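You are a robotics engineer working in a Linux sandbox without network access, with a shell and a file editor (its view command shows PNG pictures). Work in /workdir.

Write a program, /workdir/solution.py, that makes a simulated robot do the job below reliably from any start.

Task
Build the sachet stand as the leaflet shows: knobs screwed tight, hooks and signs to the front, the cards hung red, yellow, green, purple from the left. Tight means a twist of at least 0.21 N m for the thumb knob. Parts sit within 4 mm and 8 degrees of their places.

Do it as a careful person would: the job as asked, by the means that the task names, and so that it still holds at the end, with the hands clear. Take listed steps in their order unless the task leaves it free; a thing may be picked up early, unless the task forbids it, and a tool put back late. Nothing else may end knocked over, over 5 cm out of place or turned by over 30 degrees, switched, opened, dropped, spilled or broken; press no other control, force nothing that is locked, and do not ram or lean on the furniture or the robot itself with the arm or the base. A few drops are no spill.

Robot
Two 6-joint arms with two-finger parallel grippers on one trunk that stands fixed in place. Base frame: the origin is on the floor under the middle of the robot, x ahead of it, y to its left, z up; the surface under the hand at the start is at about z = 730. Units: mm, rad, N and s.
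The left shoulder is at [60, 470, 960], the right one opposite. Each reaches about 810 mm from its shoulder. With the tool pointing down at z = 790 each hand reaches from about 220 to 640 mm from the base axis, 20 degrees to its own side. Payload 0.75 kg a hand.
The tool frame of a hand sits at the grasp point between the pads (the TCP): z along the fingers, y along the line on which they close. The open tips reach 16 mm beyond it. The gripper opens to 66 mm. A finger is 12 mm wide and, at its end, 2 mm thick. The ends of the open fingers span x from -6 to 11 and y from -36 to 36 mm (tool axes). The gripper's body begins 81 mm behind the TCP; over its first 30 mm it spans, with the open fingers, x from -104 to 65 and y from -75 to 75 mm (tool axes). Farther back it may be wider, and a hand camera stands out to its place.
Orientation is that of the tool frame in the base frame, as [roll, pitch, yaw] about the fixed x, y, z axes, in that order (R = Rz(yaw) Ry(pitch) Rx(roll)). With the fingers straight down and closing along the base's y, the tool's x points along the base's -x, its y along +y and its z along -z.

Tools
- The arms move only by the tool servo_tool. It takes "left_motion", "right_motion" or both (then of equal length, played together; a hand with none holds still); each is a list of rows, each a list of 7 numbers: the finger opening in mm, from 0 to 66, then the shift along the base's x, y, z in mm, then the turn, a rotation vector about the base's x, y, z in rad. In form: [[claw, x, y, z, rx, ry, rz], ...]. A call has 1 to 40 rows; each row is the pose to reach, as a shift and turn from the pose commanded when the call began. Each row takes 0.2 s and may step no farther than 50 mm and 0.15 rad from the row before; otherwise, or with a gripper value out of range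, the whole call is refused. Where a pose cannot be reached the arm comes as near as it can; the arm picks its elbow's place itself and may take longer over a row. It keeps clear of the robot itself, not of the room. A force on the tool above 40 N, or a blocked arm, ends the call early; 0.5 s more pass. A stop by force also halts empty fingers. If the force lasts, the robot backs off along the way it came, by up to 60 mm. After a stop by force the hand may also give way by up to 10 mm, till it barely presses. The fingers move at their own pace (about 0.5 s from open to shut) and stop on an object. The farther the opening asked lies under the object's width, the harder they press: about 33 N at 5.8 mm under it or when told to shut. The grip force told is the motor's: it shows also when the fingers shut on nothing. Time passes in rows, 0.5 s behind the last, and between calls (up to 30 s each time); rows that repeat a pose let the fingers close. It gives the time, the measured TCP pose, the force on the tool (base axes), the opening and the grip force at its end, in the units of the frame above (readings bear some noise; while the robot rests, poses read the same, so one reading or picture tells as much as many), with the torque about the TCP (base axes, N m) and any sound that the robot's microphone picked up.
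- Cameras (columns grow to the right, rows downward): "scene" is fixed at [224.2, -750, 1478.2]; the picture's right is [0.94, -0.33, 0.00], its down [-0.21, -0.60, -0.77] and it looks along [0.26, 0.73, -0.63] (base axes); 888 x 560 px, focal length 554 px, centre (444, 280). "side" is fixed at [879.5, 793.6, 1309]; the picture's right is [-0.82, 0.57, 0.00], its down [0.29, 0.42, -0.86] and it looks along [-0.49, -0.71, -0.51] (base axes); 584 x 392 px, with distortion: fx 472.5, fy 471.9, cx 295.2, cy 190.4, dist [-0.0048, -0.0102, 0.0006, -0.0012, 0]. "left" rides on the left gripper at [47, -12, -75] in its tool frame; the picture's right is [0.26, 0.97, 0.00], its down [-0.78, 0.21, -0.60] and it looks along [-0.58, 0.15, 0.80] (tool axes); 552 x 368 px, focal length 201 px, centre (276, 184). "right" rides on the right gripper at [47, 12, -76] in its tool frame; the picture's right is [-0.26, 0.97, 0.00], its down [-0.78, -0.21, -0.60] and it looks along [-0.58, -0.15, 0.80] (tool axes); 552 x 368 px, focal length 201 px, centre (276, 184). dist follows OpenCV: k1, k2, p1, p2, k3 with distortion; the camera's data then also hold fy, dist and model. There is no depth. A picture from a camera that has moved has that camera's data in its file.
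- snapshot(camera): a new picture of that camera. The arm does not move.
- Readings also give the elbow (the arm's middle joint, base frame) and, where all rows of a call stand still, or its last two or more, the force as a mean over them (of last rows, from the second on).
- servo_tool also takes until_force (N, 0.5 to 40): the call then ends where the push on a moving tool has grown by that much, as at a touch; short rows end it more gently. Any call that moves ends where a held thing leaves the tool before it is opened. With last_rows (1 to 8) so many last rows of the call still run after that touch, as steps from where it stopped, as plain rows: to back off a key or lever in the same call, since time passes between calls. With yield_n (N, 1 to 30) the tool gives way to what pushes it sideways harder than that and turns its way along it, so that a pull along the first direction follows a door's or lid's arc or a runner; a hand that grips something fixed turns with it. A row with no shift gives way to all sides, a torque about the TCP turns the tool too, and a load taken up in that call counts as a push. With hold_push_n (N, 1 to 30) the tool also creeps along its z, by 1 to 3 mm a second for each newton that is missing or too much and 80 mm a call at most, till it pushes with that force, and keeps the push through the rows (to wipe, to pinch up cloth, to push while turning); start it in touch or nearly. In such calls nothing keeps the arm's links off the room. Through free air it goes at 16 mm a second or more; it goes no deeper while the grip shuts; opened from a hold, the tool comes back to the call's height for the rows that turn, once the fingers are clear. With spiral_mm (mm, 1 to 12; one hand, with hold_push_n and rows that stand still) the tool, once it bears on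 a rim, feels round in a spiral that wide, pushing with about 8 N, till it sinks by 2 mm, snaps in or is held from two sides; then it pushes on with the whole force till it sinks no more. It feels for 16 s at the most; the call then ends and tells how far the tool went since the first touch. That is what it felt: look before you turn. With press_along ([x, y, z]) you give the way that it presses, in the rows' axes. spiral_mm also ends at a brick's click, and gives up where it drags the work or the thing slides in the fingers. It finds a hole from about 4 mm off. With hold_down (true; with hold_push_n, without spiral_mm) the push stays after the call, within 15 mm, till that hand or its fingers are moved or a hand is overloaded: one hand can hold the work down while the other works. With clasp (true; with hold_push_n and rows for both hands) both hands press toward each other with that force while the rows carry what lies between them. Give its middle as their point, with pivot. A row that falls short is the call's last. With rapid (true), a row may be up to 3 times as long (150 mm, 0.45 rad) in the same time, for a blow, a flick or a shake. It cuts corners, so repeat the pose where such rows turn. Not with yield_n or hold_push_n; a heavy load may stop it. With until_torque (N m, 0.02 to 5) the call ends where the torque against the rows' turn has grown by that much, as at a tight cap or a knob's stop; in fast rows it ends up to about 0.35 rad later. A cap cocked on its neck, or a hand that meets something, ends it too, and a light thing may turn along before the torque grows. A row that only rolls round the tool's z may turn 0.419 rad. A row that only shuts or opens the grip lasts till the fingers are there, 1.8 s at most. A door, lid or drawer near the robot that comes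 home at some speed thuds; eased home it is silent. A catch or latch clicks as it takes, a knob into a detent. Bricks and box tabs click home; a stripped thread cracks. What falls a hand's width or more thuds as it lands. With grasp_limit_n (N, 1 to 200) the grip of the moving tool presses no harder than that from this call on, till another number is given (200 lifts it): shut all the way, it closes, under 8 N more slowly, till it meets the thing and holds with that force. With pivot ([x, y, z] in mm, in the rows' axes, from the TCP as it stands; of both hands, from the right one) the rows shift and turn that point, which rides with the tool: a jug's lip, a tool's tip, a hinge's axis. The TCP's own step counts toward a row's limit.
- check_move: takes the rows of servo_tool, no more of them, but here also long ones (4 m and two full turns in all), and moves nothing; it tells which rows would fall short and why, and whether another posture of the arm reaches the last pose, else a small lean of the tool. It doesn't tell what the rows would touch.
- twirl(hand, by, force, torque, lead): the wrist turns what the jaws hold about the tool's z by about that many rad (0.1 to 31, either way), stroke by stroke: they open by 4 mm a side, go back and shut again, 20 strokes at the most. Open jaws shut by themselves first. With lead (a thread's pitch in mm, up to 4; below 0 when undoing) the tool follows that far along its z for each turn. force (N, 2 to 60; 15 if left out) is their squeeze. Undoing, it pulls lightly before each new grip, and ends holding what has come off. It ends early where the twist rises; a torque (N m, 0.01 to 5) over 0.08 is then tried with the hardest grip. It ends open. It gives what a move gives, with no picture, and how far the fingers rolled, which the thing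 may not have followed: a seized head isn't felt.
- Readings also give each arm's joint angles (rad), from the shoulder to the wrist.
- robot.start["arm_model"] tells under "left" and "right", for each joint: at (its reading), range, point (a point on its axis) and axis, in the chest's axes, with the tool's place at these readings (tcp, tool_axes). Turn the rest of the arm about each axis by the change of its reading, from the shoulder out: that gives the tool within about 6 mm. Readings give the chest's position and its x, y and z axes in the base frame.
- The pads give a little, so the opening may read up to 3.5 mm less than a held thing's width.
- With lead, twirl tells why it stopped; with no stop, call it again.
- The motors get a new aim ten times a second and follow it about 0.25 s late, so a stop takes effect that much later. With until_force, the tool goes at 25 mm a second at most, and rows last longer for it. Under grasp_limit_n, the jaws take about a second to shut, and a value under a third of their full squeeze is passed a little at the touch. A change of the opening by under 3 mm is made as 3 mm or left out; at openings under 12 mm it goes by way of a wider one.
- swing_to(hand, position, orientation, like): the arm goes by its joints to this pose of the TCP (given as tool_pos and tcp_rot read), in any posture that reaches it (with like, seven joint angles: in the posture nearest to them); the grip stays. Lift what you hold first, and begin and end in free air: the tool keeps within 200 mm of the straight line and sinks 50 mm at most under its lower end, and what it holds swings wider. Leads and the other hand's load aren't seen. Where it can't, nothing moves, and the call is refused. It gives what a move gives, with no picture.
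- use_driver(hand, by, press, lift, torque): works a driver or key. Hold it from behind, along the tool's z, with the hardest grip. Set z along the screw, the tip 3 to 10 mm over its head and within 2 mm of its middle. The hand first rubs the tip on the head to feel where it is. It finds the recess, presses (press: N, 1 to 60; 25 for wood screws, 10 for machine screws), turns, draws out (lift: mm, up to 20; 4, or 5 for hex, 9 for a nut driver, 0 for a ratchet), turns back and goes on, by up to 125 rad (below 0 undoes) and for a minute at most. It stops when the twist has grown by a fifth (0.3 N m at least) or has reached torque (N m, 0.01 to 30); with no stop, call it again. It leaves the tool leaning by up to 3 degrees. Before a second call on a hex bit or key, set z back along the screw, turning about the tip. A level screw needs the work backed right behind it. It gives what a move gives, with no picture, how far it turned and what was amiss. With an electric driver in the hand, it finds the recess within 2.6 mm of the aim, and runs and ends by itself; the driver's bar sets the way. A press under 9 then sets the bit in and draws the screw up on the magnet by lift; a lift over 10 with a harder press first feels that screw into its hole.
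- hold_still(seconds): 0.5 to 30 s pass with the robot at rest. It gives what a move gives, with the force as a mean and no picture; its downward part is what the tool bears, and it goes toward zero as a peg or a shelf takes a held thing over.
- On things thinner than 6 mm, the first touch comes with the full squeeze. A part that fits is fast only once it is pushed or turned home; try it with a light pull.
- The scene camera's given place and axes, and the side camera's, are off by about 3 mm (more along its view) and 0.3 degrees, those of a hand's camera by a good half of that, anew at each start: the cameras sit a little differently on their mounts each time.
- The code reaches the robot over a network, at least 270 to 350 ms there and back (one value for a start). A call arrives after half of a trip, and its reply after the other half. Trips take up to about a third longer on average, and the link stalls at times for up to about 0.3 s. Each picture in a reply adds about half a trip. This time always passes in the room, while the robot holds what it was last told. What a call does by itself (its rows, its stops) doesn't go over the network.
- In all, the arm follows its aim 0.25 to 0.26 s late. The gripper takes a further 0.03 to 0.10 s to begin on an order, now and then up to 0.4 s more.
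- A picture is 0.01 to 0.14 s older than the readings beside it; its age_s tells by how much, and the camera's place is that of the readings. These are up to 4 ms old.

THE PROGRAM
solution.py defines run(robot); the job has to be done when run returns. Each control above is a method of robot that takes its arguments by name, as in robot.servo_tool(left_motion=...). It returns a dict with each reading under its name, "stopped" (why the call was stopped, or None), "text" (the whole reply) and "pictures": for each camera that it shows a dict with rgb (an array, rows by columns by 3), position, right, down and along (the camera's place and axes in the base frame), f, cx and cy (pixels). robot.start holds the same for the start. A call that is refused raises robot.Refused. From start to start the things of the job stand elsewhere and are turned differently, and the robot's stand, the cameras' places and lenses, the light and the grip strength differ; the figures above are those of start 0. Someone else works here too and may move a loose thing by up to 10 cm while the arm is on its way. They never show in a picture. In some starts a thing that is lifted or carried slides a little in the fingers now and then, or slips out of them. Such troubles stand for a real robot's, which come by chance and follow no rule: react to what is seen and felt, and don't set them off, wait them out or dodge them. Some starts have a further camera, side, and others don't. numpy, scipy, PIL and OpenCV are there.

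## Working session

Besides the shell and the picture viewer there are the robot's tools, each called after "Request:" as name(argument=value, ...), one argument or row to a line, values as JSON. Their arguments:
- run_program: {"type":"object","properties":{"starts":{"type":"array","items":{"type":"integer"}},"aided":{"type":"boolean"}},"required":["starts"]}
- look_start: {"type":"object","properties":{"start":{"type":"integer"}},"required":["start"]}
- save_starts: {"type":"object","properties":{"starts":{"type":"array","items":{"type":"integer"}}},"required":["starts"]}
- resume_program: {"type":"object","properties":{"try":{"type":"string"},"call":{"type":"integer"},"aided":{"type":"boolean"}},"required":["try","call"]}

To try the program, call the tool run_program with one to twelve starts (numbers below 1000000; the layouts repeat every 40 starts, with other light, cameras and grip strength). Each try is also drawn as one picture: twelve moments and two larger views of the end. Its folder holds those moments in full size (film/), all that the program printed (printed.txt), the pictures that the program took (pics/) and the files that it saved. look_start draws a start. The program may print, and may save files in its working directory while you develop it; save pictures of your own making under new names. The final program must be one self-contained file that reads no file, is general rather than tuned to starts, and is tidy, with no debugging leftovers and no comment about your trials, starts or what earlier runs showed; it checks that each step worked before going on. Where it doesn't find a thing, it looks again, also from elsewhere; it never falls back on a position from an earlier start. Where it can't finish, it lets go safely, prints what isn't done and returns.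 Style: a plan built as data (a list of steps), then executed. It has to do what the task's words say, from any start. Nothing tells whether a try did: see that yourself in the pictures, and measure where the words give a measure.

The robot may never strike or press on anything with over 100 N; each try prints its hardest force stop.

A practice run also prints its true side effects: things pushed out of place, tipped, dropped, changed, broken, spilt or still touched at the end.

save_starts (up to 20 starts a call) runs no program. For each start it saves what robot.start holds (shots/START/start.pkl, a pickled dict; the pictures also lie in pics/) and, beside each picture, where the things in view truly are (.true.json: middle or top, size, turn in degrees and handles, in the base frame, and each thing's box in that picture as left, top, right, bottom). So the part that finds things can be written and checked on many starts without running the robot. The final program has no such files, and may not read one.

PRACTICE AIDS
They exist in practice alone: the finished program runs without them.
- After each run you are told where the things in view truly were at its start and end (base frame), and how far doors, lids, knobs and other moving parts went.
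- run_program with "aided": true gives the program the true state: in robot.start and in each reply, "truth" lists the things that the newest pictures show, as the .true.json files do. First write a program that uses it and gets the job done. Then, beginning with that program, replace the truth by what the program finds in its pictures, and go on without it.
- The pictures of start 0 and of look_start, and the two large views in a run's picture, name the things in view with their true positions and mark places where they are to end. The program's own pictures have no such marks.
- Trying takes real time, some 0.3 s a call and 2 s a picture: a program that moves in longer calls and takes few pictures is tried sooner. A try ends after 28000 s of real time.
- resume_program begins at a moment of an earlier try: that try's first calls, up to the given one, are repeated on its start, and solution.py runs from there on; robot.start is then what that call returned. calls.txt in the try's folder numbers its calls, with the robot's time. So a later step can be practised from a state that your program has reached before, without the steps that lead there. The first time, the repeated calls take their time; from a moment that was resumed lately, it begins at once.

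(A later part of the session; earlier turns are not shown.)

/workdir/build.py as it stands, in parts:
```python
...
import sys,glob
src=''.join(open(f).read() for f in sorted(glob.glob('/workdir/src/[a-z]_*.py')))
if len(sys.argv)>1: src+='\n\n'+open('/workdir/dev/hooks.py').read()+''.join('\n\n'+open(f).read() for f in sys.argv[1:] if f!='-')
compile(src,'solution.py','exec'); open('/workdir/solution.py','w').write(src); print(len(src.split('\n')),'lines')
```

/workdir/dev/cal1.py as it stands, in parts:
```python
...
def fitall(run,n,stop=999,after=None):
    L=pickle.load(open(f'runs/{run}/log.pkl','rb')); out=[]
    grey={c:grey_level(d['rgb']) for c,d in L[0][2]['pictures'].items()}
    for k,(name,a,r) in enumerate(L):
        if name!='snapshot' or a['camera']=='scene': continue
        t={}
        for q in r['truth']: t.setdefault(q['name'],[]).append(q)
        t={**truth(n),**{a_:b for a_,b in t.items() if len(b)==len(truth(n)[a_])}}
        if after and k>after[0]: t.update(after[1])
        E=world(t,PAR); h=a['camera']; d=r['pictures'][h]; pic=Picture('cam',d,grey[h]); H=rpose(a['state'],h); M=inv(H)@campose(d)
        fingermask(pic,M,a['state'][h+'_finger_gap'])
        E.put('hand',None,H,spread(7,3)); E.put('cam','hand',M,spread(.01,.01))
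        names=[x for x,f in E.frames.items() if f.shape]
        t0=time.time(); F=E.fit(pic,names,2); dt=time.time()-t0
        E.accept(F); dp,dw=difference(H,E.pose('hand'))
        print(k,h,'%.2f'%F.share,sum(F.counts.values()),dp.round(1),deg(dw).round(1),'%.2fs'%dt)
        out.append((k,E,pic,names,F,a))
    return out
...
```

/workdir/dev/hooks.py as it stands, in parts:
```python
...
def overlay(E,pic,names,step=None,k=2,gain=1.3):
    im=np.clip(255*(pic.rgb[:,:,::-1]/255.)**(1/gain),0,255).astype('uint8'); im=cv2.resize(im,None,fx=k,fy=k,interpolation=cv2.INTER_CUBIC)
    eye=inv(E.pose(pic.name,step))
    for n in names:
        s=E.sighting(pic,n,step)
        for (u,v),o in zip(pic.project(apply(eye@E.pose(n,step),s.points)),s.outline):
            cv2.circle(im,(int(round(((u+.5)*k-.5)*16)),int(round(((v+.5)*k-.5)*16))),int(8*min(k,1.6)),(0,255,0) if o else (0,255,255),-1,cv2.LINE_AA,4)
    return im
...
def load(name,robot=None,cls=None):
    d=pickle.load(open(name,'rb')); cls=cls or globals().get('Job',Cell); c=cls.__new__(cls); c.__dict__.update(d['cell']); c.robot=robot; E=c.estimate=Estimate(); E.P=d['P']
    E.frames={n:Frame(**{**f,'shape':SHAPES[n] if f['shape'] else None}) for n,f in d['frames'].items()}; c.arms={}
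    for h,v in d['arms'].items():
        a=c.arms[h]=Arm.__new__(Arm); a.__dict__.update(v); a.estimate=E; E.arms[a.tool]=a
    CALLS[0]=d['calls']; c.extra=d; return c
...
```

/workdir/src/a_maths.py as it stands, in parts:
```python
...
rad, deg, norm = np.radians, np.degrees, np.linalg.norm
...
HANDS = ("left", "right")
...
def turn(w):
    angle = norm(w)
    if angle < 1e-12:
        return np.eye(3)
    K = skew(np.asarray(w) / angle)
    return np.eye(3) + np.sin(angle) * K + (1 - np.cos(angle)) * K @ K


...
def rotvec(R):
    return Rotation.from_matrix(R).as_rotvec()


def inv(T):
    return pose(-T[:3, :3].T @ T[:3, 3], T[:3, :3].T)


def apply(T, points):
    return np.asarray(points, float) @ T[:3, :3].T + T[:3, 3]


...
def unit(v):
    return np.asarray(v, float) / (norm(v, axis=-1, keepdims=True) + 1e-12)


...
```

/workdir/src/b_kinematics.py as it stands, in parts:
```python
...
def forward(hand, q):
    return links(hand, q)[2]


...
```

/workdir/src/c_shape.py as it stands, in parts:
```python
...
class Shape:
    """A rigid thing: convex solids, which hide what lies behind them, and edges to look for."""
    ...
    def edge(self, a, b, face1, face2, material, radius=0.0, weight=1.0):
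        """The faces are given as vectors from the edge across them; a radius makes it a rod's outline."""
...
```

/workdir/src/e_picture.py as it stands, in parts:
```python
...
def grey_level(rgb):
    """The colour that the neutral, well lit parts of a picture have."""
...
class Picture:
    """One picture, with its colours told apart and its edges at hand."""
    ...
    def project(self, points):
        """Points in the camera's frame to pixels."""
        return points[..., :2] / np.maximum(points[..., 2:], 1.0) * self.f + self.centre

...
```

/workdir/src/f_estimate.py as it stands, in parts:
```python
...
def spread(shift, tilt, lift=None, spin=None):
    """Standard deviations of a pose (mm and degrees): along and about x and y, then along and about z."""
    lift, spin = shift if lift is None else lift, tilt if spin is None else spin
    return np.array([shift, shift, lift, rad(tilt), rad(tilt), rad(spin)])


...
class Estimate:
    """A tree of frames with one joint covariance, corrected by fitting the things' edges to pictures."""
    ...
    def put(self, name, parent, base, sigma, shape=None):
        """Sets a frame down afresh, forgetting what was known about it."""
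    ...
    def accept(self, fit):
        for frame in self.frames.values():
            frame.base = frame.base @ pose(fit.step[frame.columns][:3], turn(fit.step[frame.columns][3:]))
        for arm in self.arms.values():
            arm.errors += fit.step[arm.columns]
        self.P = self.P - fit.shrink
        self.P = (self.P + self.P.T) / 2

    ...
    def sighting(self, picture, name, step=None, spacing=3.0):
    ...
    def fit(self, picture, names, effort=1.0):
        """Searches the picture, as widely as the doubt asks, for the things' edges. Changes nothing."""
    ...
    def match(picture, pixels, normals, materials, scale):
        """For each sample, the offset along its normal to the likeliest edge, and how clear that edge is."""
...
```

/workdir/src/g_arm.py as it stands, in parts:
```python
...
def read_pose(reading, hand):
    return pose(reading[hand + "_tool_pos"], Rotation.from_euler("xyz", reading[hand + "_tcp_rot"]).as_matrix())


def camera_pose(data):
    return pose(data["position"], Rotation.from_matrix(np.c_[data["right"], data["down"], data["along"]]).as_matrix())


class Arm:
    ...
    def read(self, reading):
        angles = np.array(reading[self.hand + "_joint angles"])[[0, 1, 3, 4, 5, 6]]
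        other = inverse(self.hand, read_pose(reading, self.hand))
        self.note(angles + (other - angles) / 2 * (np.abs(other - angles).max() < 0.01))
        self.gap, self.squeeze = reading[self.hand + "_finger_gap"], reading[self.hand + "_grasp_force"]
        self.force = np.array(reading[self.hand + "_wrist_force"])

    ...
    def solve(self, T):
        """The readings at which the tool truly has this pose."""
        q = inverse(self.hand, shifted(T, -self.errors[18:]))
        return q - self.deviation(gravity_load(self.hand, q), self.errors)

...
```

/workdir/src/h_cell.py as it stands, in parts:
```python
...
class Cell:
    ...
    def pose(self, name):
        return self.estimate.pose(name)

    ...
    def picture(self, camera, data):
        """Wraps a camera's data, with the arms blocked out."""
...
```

Request:
run_program(
  starts=[17],
  aided=true,
)

```text
start 17: the program ran to its end; ended at 99 s after 56 calls; force stops 0; side effects: none; picture: runs/010_start17/film.png
truly, at the start (base frame, mm): sachet stand foot middle [488.0, -6.0, 755.0], turned 120.0 degrees; sachet price plate middle [350.0, -316.0, 764.0], turned -90.0 degrees; cross bar middle [428.0, 418.0, 753.0], turned -1.0 degrees; square post middle [538.0, 364.0, 851.0], turned -91.0 degrees; square post middle [537.0, 294.0, 851.0], turned -91.0 degrees; display hook middle [352.0, 361.0, 754.0], turned -91.0 degrees; display hook middle [351.0, 313.0, 754.0], turned -91.0 degrees; display hook middle [351.0, 265.0, 754.0], turned -91.0 degrees; display hook middle [351.0, 217.0, 754.0], turned -91.0 degrees; spice header middle [440.0, -315.0, 769.0], turned -90.0 degrees; chilli sachet card middle [565.0, -282.0, 813.0], turned -90.0 degrees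; turmeric sachet card middle [566.0, -410.0, 813.0], turned -90.0 degrees; mint sachet card middle [565.0, -218.0, 813.0], turned -90.0 degrees; masala sachet card middle [566.0, -346.0, 813.0], turned -90.0 degrees; thumb knob middle [541.0, 229.0, 746.0], turned -91.0 degrees; thumb knob middle [471.0, 230.0, 746.0], turned -91.0 degrees
truly, at the end (base frame, mm): sachet stand foot middle [488.0, -6.0, 755.0], turned 120.0 degrees; sachet price plate middle [350.0, -316.0, 764.0], turned -90.0 degrees; cross bar middle [428.0, 418.0, 753.0], turned -1.0 degrees; square post middle [538.0, 364.0, 851.0], turned -91.0 degrees; square post middle [537.0, 294.0, 851.0], turned -91.0 degrees; display hook middle [352.0, 361.0, 754.0], turned -91.0 degrees; display hook middle [351.0, 313.0, 754.0], turned -91.0 degrees; display hook middle [351.0, 265.0, 754.0], turned -91.0 degrees; display hook middle [351.0, 217.0, 754.0], turned -91.0 degrees; spice header middle [440.0, -315.0, 769.0], turned -90.0 degrees; chilli sachet card middle [565.0, -282.0, 813.0], turned -90.0 degrees; turmeric sachet card middle [566.0, -410.0, 813.0], turned -90.0 degrees; mint sachet card middle [565.0, -218.0, 813.0], turned -90.0 degrees; masala sachet card middle [566.0, -346.0, 813.0], turned -90.0 degrees; thumb knob middle [541.0, 229.0, 746.0], turned -91.0 degrees; thumb knob middle [471.0, 230.0, 746.0], turned -91.0 degrees
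.14  0.24]
[40 73]   look left z2.8 left tray:0.96/273 post 1:0.75/84 hook 1:0.90/34 hook 2:0.80/85 hook 3:0.78/108 hook 4:1.00/12 knob 1:0.71/94 knob 2:0.79/94 bar:0.86/357 (0.2s)
[40 73] [ 0.43 -0.67  0.42 -1.36 -0.15 -0.95  0.    0.35 -0.26 -0.03  0.13  0.   -0.09  0.02 -0.    0.14 -0.01 -0.28] [-0.65 -0.48  0.41]
[41 76]   <servo_tool> None | left joints allow a turn about the tool's z of: [4.538, -1.396]
[42 78]   <servo_tool> None | left joints allow a turn about the tool's z of: [4.538, -1.396]
[43 79]   <servo_tool> None | left joints allow a turn about the tool's z of: [4.538, -1.396]
[44 81]   <servo_tool> None | left joints allow a turn about the tool's z of: [4.538, -1.396]
[45 83]   <servo_tool> None | left joints allow a turn about the tool's z of: [4.538, -1.396]
[45 83] settle 1.47 [-0.58  0.63 -0.45] [ 0.01 -1.2  -0.53  0.07 -0.04 -0.08  0.19  1.26  0.35  0.35  0.17  0.37]
[46 83]   look left z1.8 left tray:0.95/277 post 1:0.79/96 hook 1:0.86/34 hook 2:0.79/80 hook 3:0.79/107 hook 4:1.00/16 knob 1:0.74/94 knob 2:0.78/95 bar:0.88/359 (0.2s)
[46 83]    seen [-1.47  1.13 -0.73]
[47 86]   <servo_tool> None | left joints allow a turn about the tool's z of: [4.538, -1.396]
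[48 87]   <servo_tool> None | left joints allow a turn about the tool's z of: [4.538, -1.396]
[49 89]   <servo_tool> None | left joints allow a turn about the tool's z of: [4.538, -1.396]
[50 91]   <servo_tool> None | left joints allow a turn about the tool's z of: [4.538, -1.396]
[51 92]   <servo_tool> None | left joints allow a turn about the tool's z of: [4.538, -1.396]
[51 92] settle 1.49 [-0.74  0.34 -0.78] [ 0.01 -1.15 -0.53  0.1   0.02 -0.07  0.19  1.29  0.35  0.34  0.21  0.38]
[52 92]   look left z1.5 left tray:0.96/264 post 1:0.90/98 hook 1:0.93/32 hook 2:0.86/85 hook 3:0.81/113 hook 4:0.88/8 knob 1:0.72/96 knob 2:0.72/100 bar:0.87/356 (0.2s)
[52 92]    seen [-1.44  0.65 -0.62]
[53 95]   <servo_tool> None | left joints allow a turn about the tool's z of: [4.538, -1.396]
[54 97]   <servo_tool> None | left joints allow a turn about the tool's z of: [4.538, -1.396]
[55 98]   <servo_tool> None | left joints allow a turn about the tool's z of: [4.538, -1.396]
[55 98] settle 0.72 [-0.08  0.2   0.58] [ 0.01 -1.08 -0.53  0.1  -0.01 -0.09  0.19  1.13  0.35  0.33  0.24  0.36]
[56 98]   look left z1.3 left tray:0.97/250 post 1:0.86/96 hook 1:0.91/32 hook 2:0.96/85 hook 3:0.81/115 hook 4:1.00/8 knob 1:0.69/99 knob 2:0.76/98 bar:0.89/353 (0.2s)
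[56 98]    seen [-1.07  0.86  0.57]
```

```bash
cd /workdir; cat $(ls -d runs/* | tail -1)/printed.txt | cut -c1-260
```

```text
[0 0]   look scene z4.7 foot:0.94/324 left tray:0.95/216 right tray:0.96/379 post 1:0.99/100 post 2:0.94/103 knob 1:0.90/27 knob 2:0.90/26 bar:0.76/218 plate:0.78/27 header:0.98/51 green card:0.75/47 red card:0.86/46 purple card:0.78/48 yellow card:0.94/48 (0.
[0 0]   look right z4.7 foot:0.81/194 left tray:0.62/118 right tray:0.92/155 hook 2:0.50/6 hook 3:0.84/55 hook 4:0.90/58 knob 2:0.84/36 plate:0.89/19 header:0.50/6 green card:0.70/47 red card:0.81/34 purple card:0.65/13 (0.3s)
[0 0]   look left z3.4 foot:0.95/167 left tray:0.77/179 right tray:0.89/77 post 1:0.86/82 post 2:0.94/77 hook 1:0.97/37 hook 2:0.97/38 hook 3:1.00/36 hook 4:1.00/40 knob 1:0.89/22 knob 2:0.92/25 bar:0.59/256 (0.3s)
[0 0]   look side z2.5 foot:0.88/135 left tray:0.95/226 right tray:0.88/108 post 1:0.96/101 post 2:0.99/96 knob 1:0.60/11 knob 2:0.65/24 bar:0.96/253 plate:0.91/11 header:1.00/16 green card:0.60/31 red card:0.71/30 purple card:0.29/28 yellow card:0.45/26 (0.4s
[0 0] [ 0.84 -0.45  0.1  -1.51 -0.04 -0.56  0.   -0.13  0.03 -0.    0.    0.    0.02 -0.01  0.   -0.04 -0.   -0.02]
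[2 6]   <servo_tool> None | left joints allow a turn about the tool's z of: [3.491, -2.618]
[2 6] travel [ 2.55 -0.65  9.99] [-0.1  -0.88 -0.33  0.05  0.02 -0.11  0.2   0.9   0.39  0.2   0.2   0.15]
[3 6]   look left z3.1 foot:0.87/179 left tray:0.93/233 post 1:0.87/181 post 2:0.90/186 hook 1:0.85/73 hook 2:0.88/51 hook 3:0.77/43 hook 4:0.92/38 knob 1:0.95/20 knob 2:0.87/15 bar:0.78/447 (0.3s)
[3 6] [ 0.66 -0.42  0.2  -1.52 -0.17 -0.65  0.   -0.13 -0.01  0.01  0.    0.   -0.06 -0.01  0.04 -0.07 -0.04  0.03] [-0.55 -0.01  0.23]
[4 8]   <servo_tool> None | left joints allow a turn about the tool's z of: [3.491, -2.618]
[5 10]   <servo_tool> None | left joints allow a turn about the tool's z of: [3.491, -2.618]
[5 10] settle 1.23 [ 0.43  0.33 -1.14] [-0.1  -1.05 -0.33 -0.02 -0.14 -0.02  0.2   1.07  0.39  0.2   0.2   0.15]
[6 10]   look left z2.0 foot:0.88/184 left tray:0.93/227 post 1:0.90/178 post 2:0.90/182 hook 1:0.84/70 hook 2:0.98/47 hook 3:0.81/37 hook 4:0.94/35 knob 1:0.97/29 knob 2:0.97/34 bar:0.80/429 (0.3s)
[6 10]    seen [ 0.37  0.03 -1.48]
[7 13]   <servo_tool> None | left joints allow a turn about the tool's z of: [3.491, -2.618]
[7 13] settle 0.70 [ 0.1  -0.23 -0.65] [-0.1  -1.05 -0.33  0.02 -0.14 -0.01  0.2   1.07  0.39  0.17  0.2   0.16]
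[8 13]   look left z1.7 foot:0.93/176 left tray:0.93/222 post 1:0.87/177 post 2:0.90/139 hook 1:0.86/64 hook 2:0.96/49 hook 3:0.81/32 hook 4:1.00/29 knob 1:0.90/19 knob 2:0.89/32 bar:0.77/455 (0.2s)
[8 13]    seen [-0.07 -0.31 -0.8 ]
[9 16]   <servo_tool> None | left joints allow a turn about the tool's z of: [3.491, -2.618]
[10 17]   <servo_tool> None | left joints allow a turn about the tool's z of: [3.491, -2.618]
[10 17] settle 1.13 [-0.45  0.45  0.19] [-0.1  -1.05 -0.33  0.01 -0.05 -0.01  0.2   1.07  0.39  0.18  0.27  0.16]
[11 17]   look left z1.4 foot:0.90/177 left tray:0.93/231 post 1:0.86/175 post 2:0.86/139 hook 1:0.84/64 hook 2:0.94/52 hook 3:0.79/39 hook 4:0.94/36 knob 1:0.93/21 knob 2:0.97/25 bar:0.77/453 (0.3s)
[11 17]    seen [-0.37  0.42  0.25]
[12 21]   <servo_tool> None | left joints allow a turn about the tool's z of: [3.316, -2.618]
[12 21] travel [-0.5   0.07 -0.17] [-0.06 -1.03 -0.4   0.11  0.18 -0.08  0.2   1.07  0.39  0.18  0.26  0.16]
[13 21]   look left z2.9 foot:0.61/278 left tray:0.91/212 post 2:0.89/133 hook 1:0.96/55 hook 2:0.75/57 hook 3:0.83/59 hook 4:0.83/65 knob 1:0.82/40 knob 2:0.87/54 bar:0.95/487 (0.3s)
[13 21] [ 0.52 -0.55  0.26 -1.46 -0.11 -0.73  0.    0.06 -0.04 -0.02  0.13  0.   -0.06 -0.03  0.03 -0.11  0.07  0.05] [-0.55  0.02  0.12]
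[14 24]   <servo_tool> None | left joints allow a turn about the tool's z of: [3.316, -2.618]
[15 26]   <servo_tool> None | left joints allow a turn about the tool's z of: [3.316, -2.618]
[15 26] settle 0.94 [ 0.55 -0.06 -0.03] [-0.06 -1.03 -0.4   0.19  0.03 -0.3   0.2   1.07  0.39  0.23  0.27  0.16]
[16 26]   look left z1.8 foot:0.62/275 left tray:0.92/209 post 2:0.96/133 hook 1:0.91/58 hook 2:0.74/61 hook 3:0.87/61 hook 4:0.74/70 knob 1:0.86/39 knob 2:0.91/52 bar:0.95/483 (0.3s)
[16 26]    seen [ 0.52 -0.51  0.31]
[17 28]   <servo_tool> None | left joints allow a turn about the tool's z of: [3.316, -2.618]
[17 28] settle 0.93 [0.1  0.41 1.08] [-0.06 -1.03 -0.4   0.14  0.01 -0.16  0.2   1.07  0.39  0.25  0.27  0.24]
[18 28]   look left z1.4 foot:0.62/276 left tray:0.94/199 post 2:0.97/134 hook 1:0.98/51 hook 2:0.78/58 hook 3:0.78/59 hook 4:0.75/66 knob 1:0.85/39 knob 2:0.91/54 bar:0.95/484 (0.2s)
[18 28]    seen [-0.11  0.36  1.27]
[19 31]   <servo_tool> None | left joints allow a turn about the tool's z of: [3.316, -2.793]
[20 32]   <servo_tool> None | left joints allow a turn about the tool's z of: [3.316, -2.793]
[21 34]   <servo_tool> None | left joints allow a turn about the tool's z of: [3.316, -2.793]
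[21 34] settle 1.08 [-0.41  0.4  -0.23] [-0.06 -1.03 -0.4  -0.02 -0.14  0.03  0.2   1.07  0.39  0.26  0.16  0.31]
[22 34]   look left z1.4 foot:0.63/272 left tray:0.92/217 post 2:0.96/132 hook 1:0.92/65 hook 2:0.72/62 hook 3:0.81/62 hook 4:0.76/67 knob 1:0.87/39 knob 2:0.91/53 bar:0.95/485 (0.3s)
[22 34]    seen [-0.74 -0.15 -0.06]
[23 39]   <servo_tool> None | left joints allow a turn about the tool's z of: [2.269, -3.665]
[23 39] travel [0.63 0.78 3.63] [-0.09 -1.35 -0.38 -0.15 -0.03  0.15  0.2   0.97  0.38  0.26  0.16  0.31]
[24 39]   look left z1.5 foot:0.89/371 left tray:1.00/40 right tray:0.90/152 plate:0.56/16 header:0.95/21 green card:0.60/46 red card:0.72/41 purple card:0.30/39 yellow card:0.42/35 (0.3s)
[24 39] [ 0.5  -0.59  0.26 -1.45 -0.06 -0.74  0.    0.34 -0.16 -0.03  0.11  0.   -0.04  0.01 -0.03 -0.04  0.04  0.01] [-0.5  -0.28  0.33]
[25 42]   <servo_tool> None | left joints allow a turn about the tool's z of: [2.269, -3.84]
[26 44]   <servo_tool> None | left joints allow a turn about the tool's z of: [2.269, -3.84]
[27 46]   <servo_tool> None | left joints allow a turn about the tool's z of: [2.269, -3.84]
[28 48]   <servo_tool> None | left joints allow a turn about the tool's z of: [2.269, -3.84]
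[28 48] settle 0.58 [-0.1   0.17  0.29] [-0.09 -1.53 -0.38 -0.13 -0.09  0.06  0.2   1.13  0.38  0.26  0.16  0.23]
[29 48]   look left z1.3 foot:0.92/369 left tray:1.00/32 right tray:0.90/158 plate:0.65/16 header:0.91/22 green card:0.61/44 red card:0.73/39 purple card:0.26/37 yellow card:0.40/35 (0.3s)
[29 48]    seen [-0.73 -0.73  0.56]
[30 50]   <servo_tool> None | left joints allow a turn about the tool's z of: [2.269, -3.84]
[31 52]   <servo_tool> None | left joints allow a turn about the tool's z of: [2.269, -3.84]
[32 54]   <servo_tool> None | left joints allow a turn about the tool's z of: [2.269, -3.84]
[32 54] settle 1.49 [-0.59  0.1  -0.42] [-0.09 -1.53 -0.38 -0.09 -0.05  0.11  0.2   1.13  0.38  0.27  0.16  0.21]
[33 54]   look left z1.0 foot:0.93/374 left tray:0.97/32 right tray:0.92/160 plate:0.56/16 header:0.96/23 green card:0.51/45 red card:0.68/40 purple card:0.29/36 yellow card:0.35/34 (0.3s)
[33 54]    seen [-0.84 -0.85  0.11]
[34 56]   <servo_tool> None | left joints allow a turn about the tool's z of: [2.269, -3.84]
[35 58]   <servo_tool> None | left joints allow a turn about the tool's z of: [2.269, -3.84]
[36 60]   <servo_tool> None | left joints allow a turn about the tool's z of: [2.269, -3.84]
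[37 62]   <servo_tool> None | left joints allow a turn about the tool's z of: [2.269, -3.84]
[37 62] settle 1.81 [ 0.16 -0.61 -0.76] [-0.09 -1.54 -0.38  0.01 -0.11  0.07  0.2   1.14  0.38  0.24  0.14  0.25]
[38 62]   look left z1.0 foot:0.93/354 left tray:1.00/40 right tray:0.88/167 plate:0.60/15 header:0.91/23 green card:0.61/44 red card:0.70/40 purple card:0.25/36 yellow card:0.39/36 (0.3s)
[38 62]    seen [-0.28 -1.58 -0.57]
[39 73]   <servo_tool> None | left joints allow a turn about the tool's z of: [4.538, -1.396]
[39 73] travel [ 0.15 -1.1  -1.87] [ 0.01 -1.26 -0.53  0.09 -0.18 -0.13  0.19  1.24  0.35  0.24  0.14  0.24]
[40 73]   look left z2.8 left tray:0.96/273 post 1:0.75/84 hook 1:0.90/34 hook 2:0.80/85 hook 3:0.78/108 hook 4:1.00/12 knob 1:0.71/94 knob 2:0.79/94 bar:0.86/357 (0.2s)
[40 73] [ 0.43 -0.67  0.42 -1.36 -0.15 -0.95  0.    0.35 -0.26 -0.03  0.13  0.   -0.09  0.02 -0.    0.14 -0.01 -0.28] [-0.65 -0.48  0.41]
[41 76]   <servo_tool> None | left joints allow a turn about the tool's z of: [4.538, -1.396]
[42 78]   <servo_tool> None | left joints allow a turn about the tool's z of: [4.538, -1.396]
[43 79]   <servo_tool> None | left joints allow a turn about the tool's z of: [4.538, -1.396]
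[44 81]   <servo_tool> None | left joints allow a turn about the tool's z of: [4.538, -1.396]
[45 83]   <servo_tool> None | left joints allow a turn about the tool's z of: [4.538, -1.396]
[45 83] settle 1.47 [-0.58  0.63 -0.45] [ 0.01 -1.2  -0.53  0.07 -0.04 -0.08  0.19  1.26  0.35  0.35  0.17  0.37]
[46 83]   look left z1.8 left tray:0.95/277 post 1:0.79/96 hook 1:0.86/34 hook 2:0.79/80 hook 3:0.79/107 hook 4:1.00/16 knob 1:0.74/94 knob 2:0.78/95 bar:0.88/359 (0.2s)
[46 83]    seen [-1.47  1.13 -0.73]
[47 86]   <servo_tool> None | left joints allow a turn about the tool's z of: [4.538, -1.396]
[48 87]   <servo_tool> None | left joints allow a turn about the tool's z of: [4.538, -1.396]
[49 89]   <servo_tool> None | left joints allow a turn about the tool's z of: [4.538, -1.396]
[50 91]   <servo_tool> None | left joints allow a turn about the tool's z of: [4.538, -1.396]
[51 92]   <servo_tool> None | left joints allow a turn about the tool's z of: [4.538, -1.396]
[51 92] settle 1.49 [-0.74  0.34 -0.78] [ 0.01 -1.15 -0.53  0.1   0.02 -0.07  0.19  1.29  0.35  0.34  0.21  0.38]
[52 92]   look left z1.5 left tray:0.96/264 post 1:0.90/98 hook 1:0.93/32 hook 2:0.86/85 hook 3:0.81/113 hook 4:0.88/8 knob 1:0.72/96 knob 2:0.72/100 bar:0.87/356 (0.2s)
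[52 92]    seen [-1.44  0.65 -0.62]
[53 95]   <servo_tool> None | left joints allow a turn about the tool's z of: [4.538, -1.396]
[54 97]   <servo_tool> None | left joints allow a turn about the tool's z of: [4.538, -1.396]
[55 98]   <servo_tool> None | left joints allow a turn about the tool's z of: [4.538, -1.396]
[55 98] settle 0.72 [-0.08  0.2   0.58] [ 0.01 -1.08 -0.53  0.1  -0.01 -0.09  0.19  1.13  0.35  0.33  0.24  0.36]
[56 98]   look left z1.3 left tray:0.97/250 post 1:0.86/96 hook 1:0.91/32 hook 2:0.96/85 hook 3:0.81/115 hook 4:1.00/8 knob 1:0.69/99 knob 2:0.76/98 bar:0.89/353 (0.2s)
[56 98]    seen [-1.07  0.86  0.57]
```

```bash
cd /workdir; cat > dev/core.py <<'E'
import glob as _g
exec(compile(''.join(open(f).read() for f in sorted(_g.glob('/workdir/src/[a-z]_*.py')))+'\n'+open('/workdir/dev/hooks.py').read(),'core','exec'))
SAVE[0]=False
def grid(ims,cols,out):
    h=max(i.shape[0] for i in ims); w=max(i.shape[1] for i in ims); M=np.zeros((-(-len(ims)//cols)*h,cols*w,3),np.uint8)
    for k,i in enumerate(ims): M[k//cols*h:k//cols*h+i.shape[0],k%cols*w:k%cols*w+i.shape[1]]=i
    cv2.imwrite(out,M)
def label(im,t): cv2.putText(im,t,(3,14),0,0.5,(0,255,255),1); return im
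def rundir(n): return _g.glob('/workdir/runs/%03d_*'%n)[0]
def replay(n,tag):
    d=rundir(n); c=load(_g.glob(f'{d}/o/{tag}*.pkl')[0]); x=c.extra
    f=_g.glob(f"{d}/pics/{x['call']:03d}_{x['camera']}.png")[0]
    data=dict(x['data'],rgb=cv2.imread(f)[:,:,::-1].copy())
    return c,c.picture(x['camera'],data),x['names']
E
cat > /tmp/a.py <<'E'
exec(open('/workdir/dev/core.py').read())
log=pickle.load(open('runs/005_start17/log.pkl','rb'))
A=[];B=[]
for n,k,r in log:
    if n=='snapshot' and k['camera']=='left':
        d=r['pictures']['left']; st=k['state']; q=np.array(st['left_joint angles'])[[0,1,3,4,5,6]]
        for T,o in ((forward('left',q),A),(read_pose(st,'left'),B)):
            M=inv(T)@camera_pose(d); o.append(np.r_[M[:3,3],deg(rotvec(M[:3,:3]))])
print({k:v for k,v in d.items() if k!='rgb'})
for o in (A,B): print(np.mean(o,0),np.std(o,0))
for s in range(6):
    st=pickle.load(open(f'shots/{s}/start.pkl','rb')); M=inv(read_pose(st,'left'))@camera_pose(st['pictures']['left']); print(np.r_[M[:3,3],deg(rotvec(M[:3,:3]))],st['chest position'])
E
python3 /tmp/a.py
```

```text
{'position': array([ 284.8,  284.3, 1120.8]), 'right': array([-0.25,  0.97,  0.01]), 'down': array([0.78, 0.2 , 0.59]), 'along': array([ 0.57,  0.15, -0.81]), 'f': 200.8, 'cx': 276.0, 'cy': 184.0, 'age_s': 0.038}
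[ 46.58 -11.94 -75.84 -31.15 -24.    72.44] [0.79 1.   0.49 0.06 0.06 0.05]
[ 46.57 -11.81 -75.93 -31.12 -23.96  72.48] [0.73 1.03 0.42 0.06 0.04 0.05]
[ 45.96 -14.06 -76.92 -31.13 -23.91  72.51] [-0.1, 0.2, 960.2]
[ 48.22 -11.17 -76.64 -31.09 -23.87  72.42] [0.1, -0.0, 960.1]
[ 46.6  -14.31 -76.97 -31.2  -24.02  72.49] [-0.2, 0.0, 960.2]
[ 46.33 -11.77 -76.33 -31.   -24.04  72.4 ] [-0.1, 0.0, 960.1]
[ 46.07 -13.11 -76.36 -31.15 -24.12  72.32] [-0.0, 0.2, 960.1]
[ 48.39 -11.64 -76.48 -31.14 -23.95  72.4 ] [-0.1, 0.0, 960.1]
```

```bash
cd /workdir; cat > /tmp/a.py <<'E'
exec(open('/workdir/dev/core.py').read())
for run in ('005_start17','007_start33'):
  log=pickle.load(open(f'runs/{run}/log.pkl','rb'))
  for h in HANDS:
   for src in (0,1):
    A=[];B=[]
    for n,k,r in log:
        if n=='snapshot' and k['camera']==h:
            d=r['pictures'][h]; st=k['state']; q=np.array(st[h+'_joint angles'])[[0,1,3,4,5,6]]; T=forward(h,q) if src else read_pose(st,h)
            A.append(np.c_[T[:3,:3],np.eye(3)]); B.append(d['position']-T[:3,3])
    A=np.vstack(A);B=np.hstack(B); x=np.linalg.lstsq(A,B,rcond=None)[0]; print(run,h,src,len(B)//3,x,(A@x-B).reshape(-1,3).std(0))
print(repr(d['right']), d['right'][0])
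E
python3 /tmp/a.py
```

```text
005_start17 left 0 24 [ 47.9  -12.7  -75.1    1.69   0.86   1.14] [0.16 0.2  0.19]
005_start17 left 1 24 [ 47.93 -12.79 -74.84   1.66   0.82   1.32] [0.26 0.27 0.31]
005_start17 right 0 13 [ 47.21  12.46 -75.31  -0.65   0.63   1.25] [0.34 0.43 0.21]
005_start17 right 1 13 [ 47.12  12.48 -75.35  -0.65   0.82   1.22] [0.34 0.49 0.26]
007_start33 left 0 6 [  15.13  -26.14 -115.76   31.37   13.95  -40.45] [0.1  0.12 0.1 ]
007_start33 left 1 6 [  -1.79  -11.9  -145.51   55.54   -0.79  -64.59] [0.15 0.15 0.32]
007_start33 right 0 11 [ 76.12   6.65 -62.31  -5.94   5.78  32.33] [0.08 0.07 0.18]
007_start33 right 1 11 [ 64.09   9.15 -67.54  -3.91   3.36  19.32] [0.14 0.2  0.23]
array([-0.96,  0.13,  0.23]) -0.9643
```

```bash
cd /workdir; cat > /tmp/a.py <<'E'
exec(open('/workdir/dev/core.py').read())
ims=[];M=[]
for s in range(40):
    st=pickle.load(open(f'shots/{s}/start.pkl','rb'))
    M.append([np.r_[(m:=inv(read_pose(st,h))@camera_pose(st['pictures'][h]))[:3,3],deg(rotvec(m[:3,:3]))] for h in HANDS])
    if s<8:
        d=st['pictures']['left']; im=cv2.resize(d['rgb'][100:200,170:380,::-1],None,fx=2,fy=2,interpolation=cv2.INTER_CUBIC)
        for u,v in ((209,119),(332,153)): cv2.drawMarker(im,((u-170)*2,(v-100)*2),(0,0,255),0,14,1)
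        ims.append(label(im,'%d f%.1f'%(s,d['f'])))
print(np.mean(M,0),np.std(M,0))
grid(ims,4,'v/a.png')
E
python3 /tmp/a.py
```

```text
[[ 47.17 -12.62 -76.64 -31.15 -23.98  72.44]
 [ 47.07  12.52 -76.38 -25.69 -33.36 100.8 ]] [[1.14 1.13 0.23 0.07 0.06 0.06]
 [0.6  0.61 0.2  0.07 0.07 0.05]]
```

View /workdir/v/a.png

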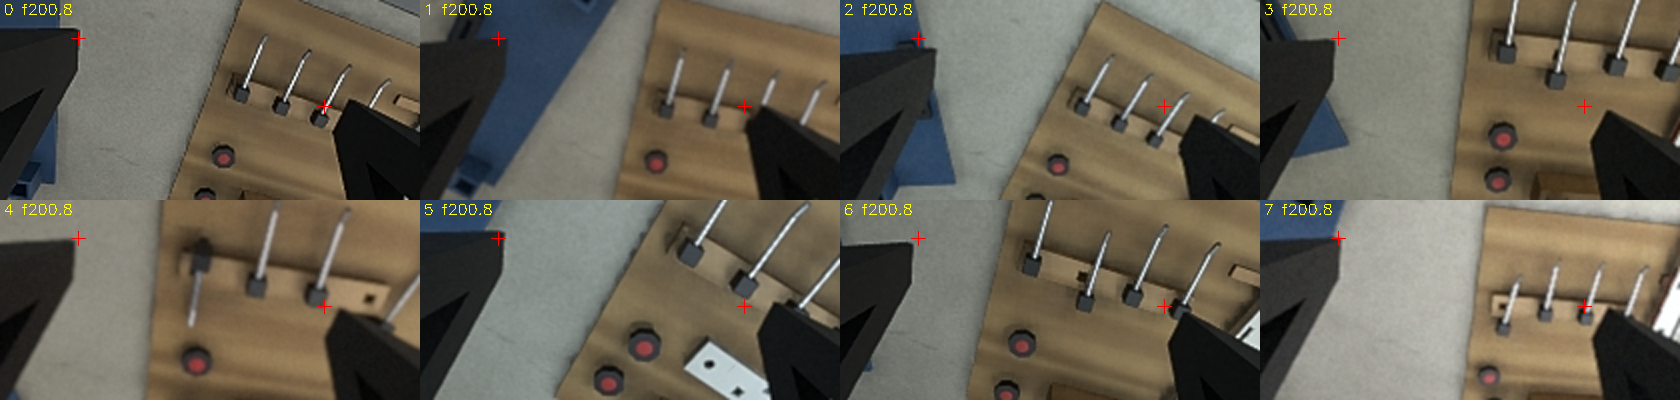

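```bash
cd /workdir; cat > dev/cal3.py <<'E'
exec(open('/workdir/dev/core.py').read())
NOM={'left':pose((47.1,-12.57,-76.5),turn(rad([-31.15,-23.98,72.44]))),'right':pose((47.1,12.57,-76.5),turn(rad([-25.69,-33.36,100.8])))}
G=np.array([[(10,2.5,13),(18,16,-25)],[(8,0,15),(-1,0,15)],[(-4,0,10),(-18,3,-40)]],float)
IN=np.array([(-8,-2,-2),(0,2,-10),(8,3,0)],float)
def shape(G,gap):
    s=Shape()
    for k in (-1,1):
        for (a,b),f in zip(G,IN): s.edge((a+[0,gap/2,0])*[1,k,1],(b+[0,gap/2,0])*[1,k,1],f*[1,k,1],f*[1,k,1],'dark')
    return s
pics=[]
for s in range(40):
    st=pickle.load(open(f'shots/{s}/start.pkl','rb'))
    for h in HANDS: pics.append((h,Picture(h,st['pictures'][h],grey_level(st['pictures'][h]['rgb'])),st[h+'_finger_gap']))
for it in range(6):
    A=[];B=[];M=[];ims=[];sh=[]
    for h,p,gap in pics:
        E=Estimate(); E.put(h,None,NOM[h],spread(1.5,.6,1.5)); E.put('f',None,np.eye(4),np.zeros(6),shape(G,gap))
        f=E.fit(p,['f']); E.accept(f); sh.append(f.share); D=inv(NOM[h])@E.pose(h); M.append(np.r_[D[:3,3],deg(rotvec(D[:3,:3]))])
        if len(ims)<6: ims.append(overlay(E,p,['f'],k=1.3))
        s=E.sighting(p,'f'); eye=inv(E.pose(h)); px=p.project(apply(eye,s.points)); n=unit((p.project(apply(eye,s.points+s.tangents))-px)[:,::-1]*[1,-1])*s.sides[:,None]
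        off,clear=E.match(p,px,n,s.materials,2.5 if it<2 else 1.2)
        for i in np.flatnonzero(clear>.6):
            e=s.edges[i]%3; k=(-1,1)[s.edges[i]//3]; P=s.points[i]*[1,k,1]-[0,gap/2,0]; t=(P-G[e,0])@(G[e,1]-G[e,0])/norm(G[e,1]-G[e,0])**2
            g=np.array([(p.project(apply(eye,s.points[i]+.01*d*[1,k,1]))-px[i])@n[i]*100 for d in np.eye(3)])
            r=np.zeros((3,2,3)); r[e,0]=g*(1-t); r[e,1]=g*t; A.append(r.ravel()); B.append(off[i])
    A=np.array(A);B=np.array(B); w=1/(1+B**2); d=np.linalg.solve((A.T*w)@A+20*np.eye(18),(A.T*w)@B); G+=d.reshape(G.shape)
    print(it,np.mean(sh),np.min(sh),np.std(B),np.mean(M[::2],0),np.mean(M[1::2],0),np.std(M,0))
print(G.round(1).tolist()); grid(ims,3,'v/a.png')
E
python3 dev/cal3.py
```

```text
0 0.712945054095347 0.5332298788088786 1.3801701239879791 [-0.06 -0.37  1.76  0.57  0.34 -0.  ] [-0.46 -0.58  1.38  0.55 -0.19 -0.13] [0.93 0.88 1.46 0.19 0.49 0.31]
1 0.8648851385927238 0.5961538461538461 0.7298822943271196 [ 0.35 -0.29  1.49  0.47  0.14 -0.05] [-0.69 -0.56  1.48  0.53  0.02 -0.01] [0.89 0.79 1.63 0.19 0.27 0.14]
2 0.9889558900535789 0.9527027027027027 0.3271653851208555 [ 0.56 -0.36  1.44  0.38  0.03 -0.09] [-0.72 -0.66  1.37  0.42  0.08  0.06] [1.   0.85 1.84 0.14 0.17 0.11]
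3 0.9881756888708914 0.940940740207831 0.2875855457184854 [ 0.48 -0.47  1.37  0.28  0.07 -0.1 ] [-0.62 -0.76  1.31  0.32  0.03  0.07] [0.96 0.85 1.86 0.13 0.16 0.12]
4 0.9882614981420541 0.9409154228397183 0.28851971075376703 [ 0.43 -0.51  1.31  0.23  0.09 -0.11] [-0.57 -0.81  1.24  0.27  0.01  0.08] [0.94 0.85 1.85 0.13 0.16 0.13]
5 0.9887838517036311 0.9487721130765717 0.2864597576573593 [ 0.4  -0.52  1.24  0.2   0.1  -0.11] [-0.54 -0.82  1.18  0.24 -0.    0.08] [0.93 0.85 1.86 0.13 0.17 0.13]
[[[9.7, 2.2, 12.8], [17.7, 16.6, -24.9]], [[8.0, -0.4, 15.0], [-1.0, -0.6, 14.4]], [[-2.0, -0.1, 9.4], [-18.9, 4.3, -39.6]]]
```

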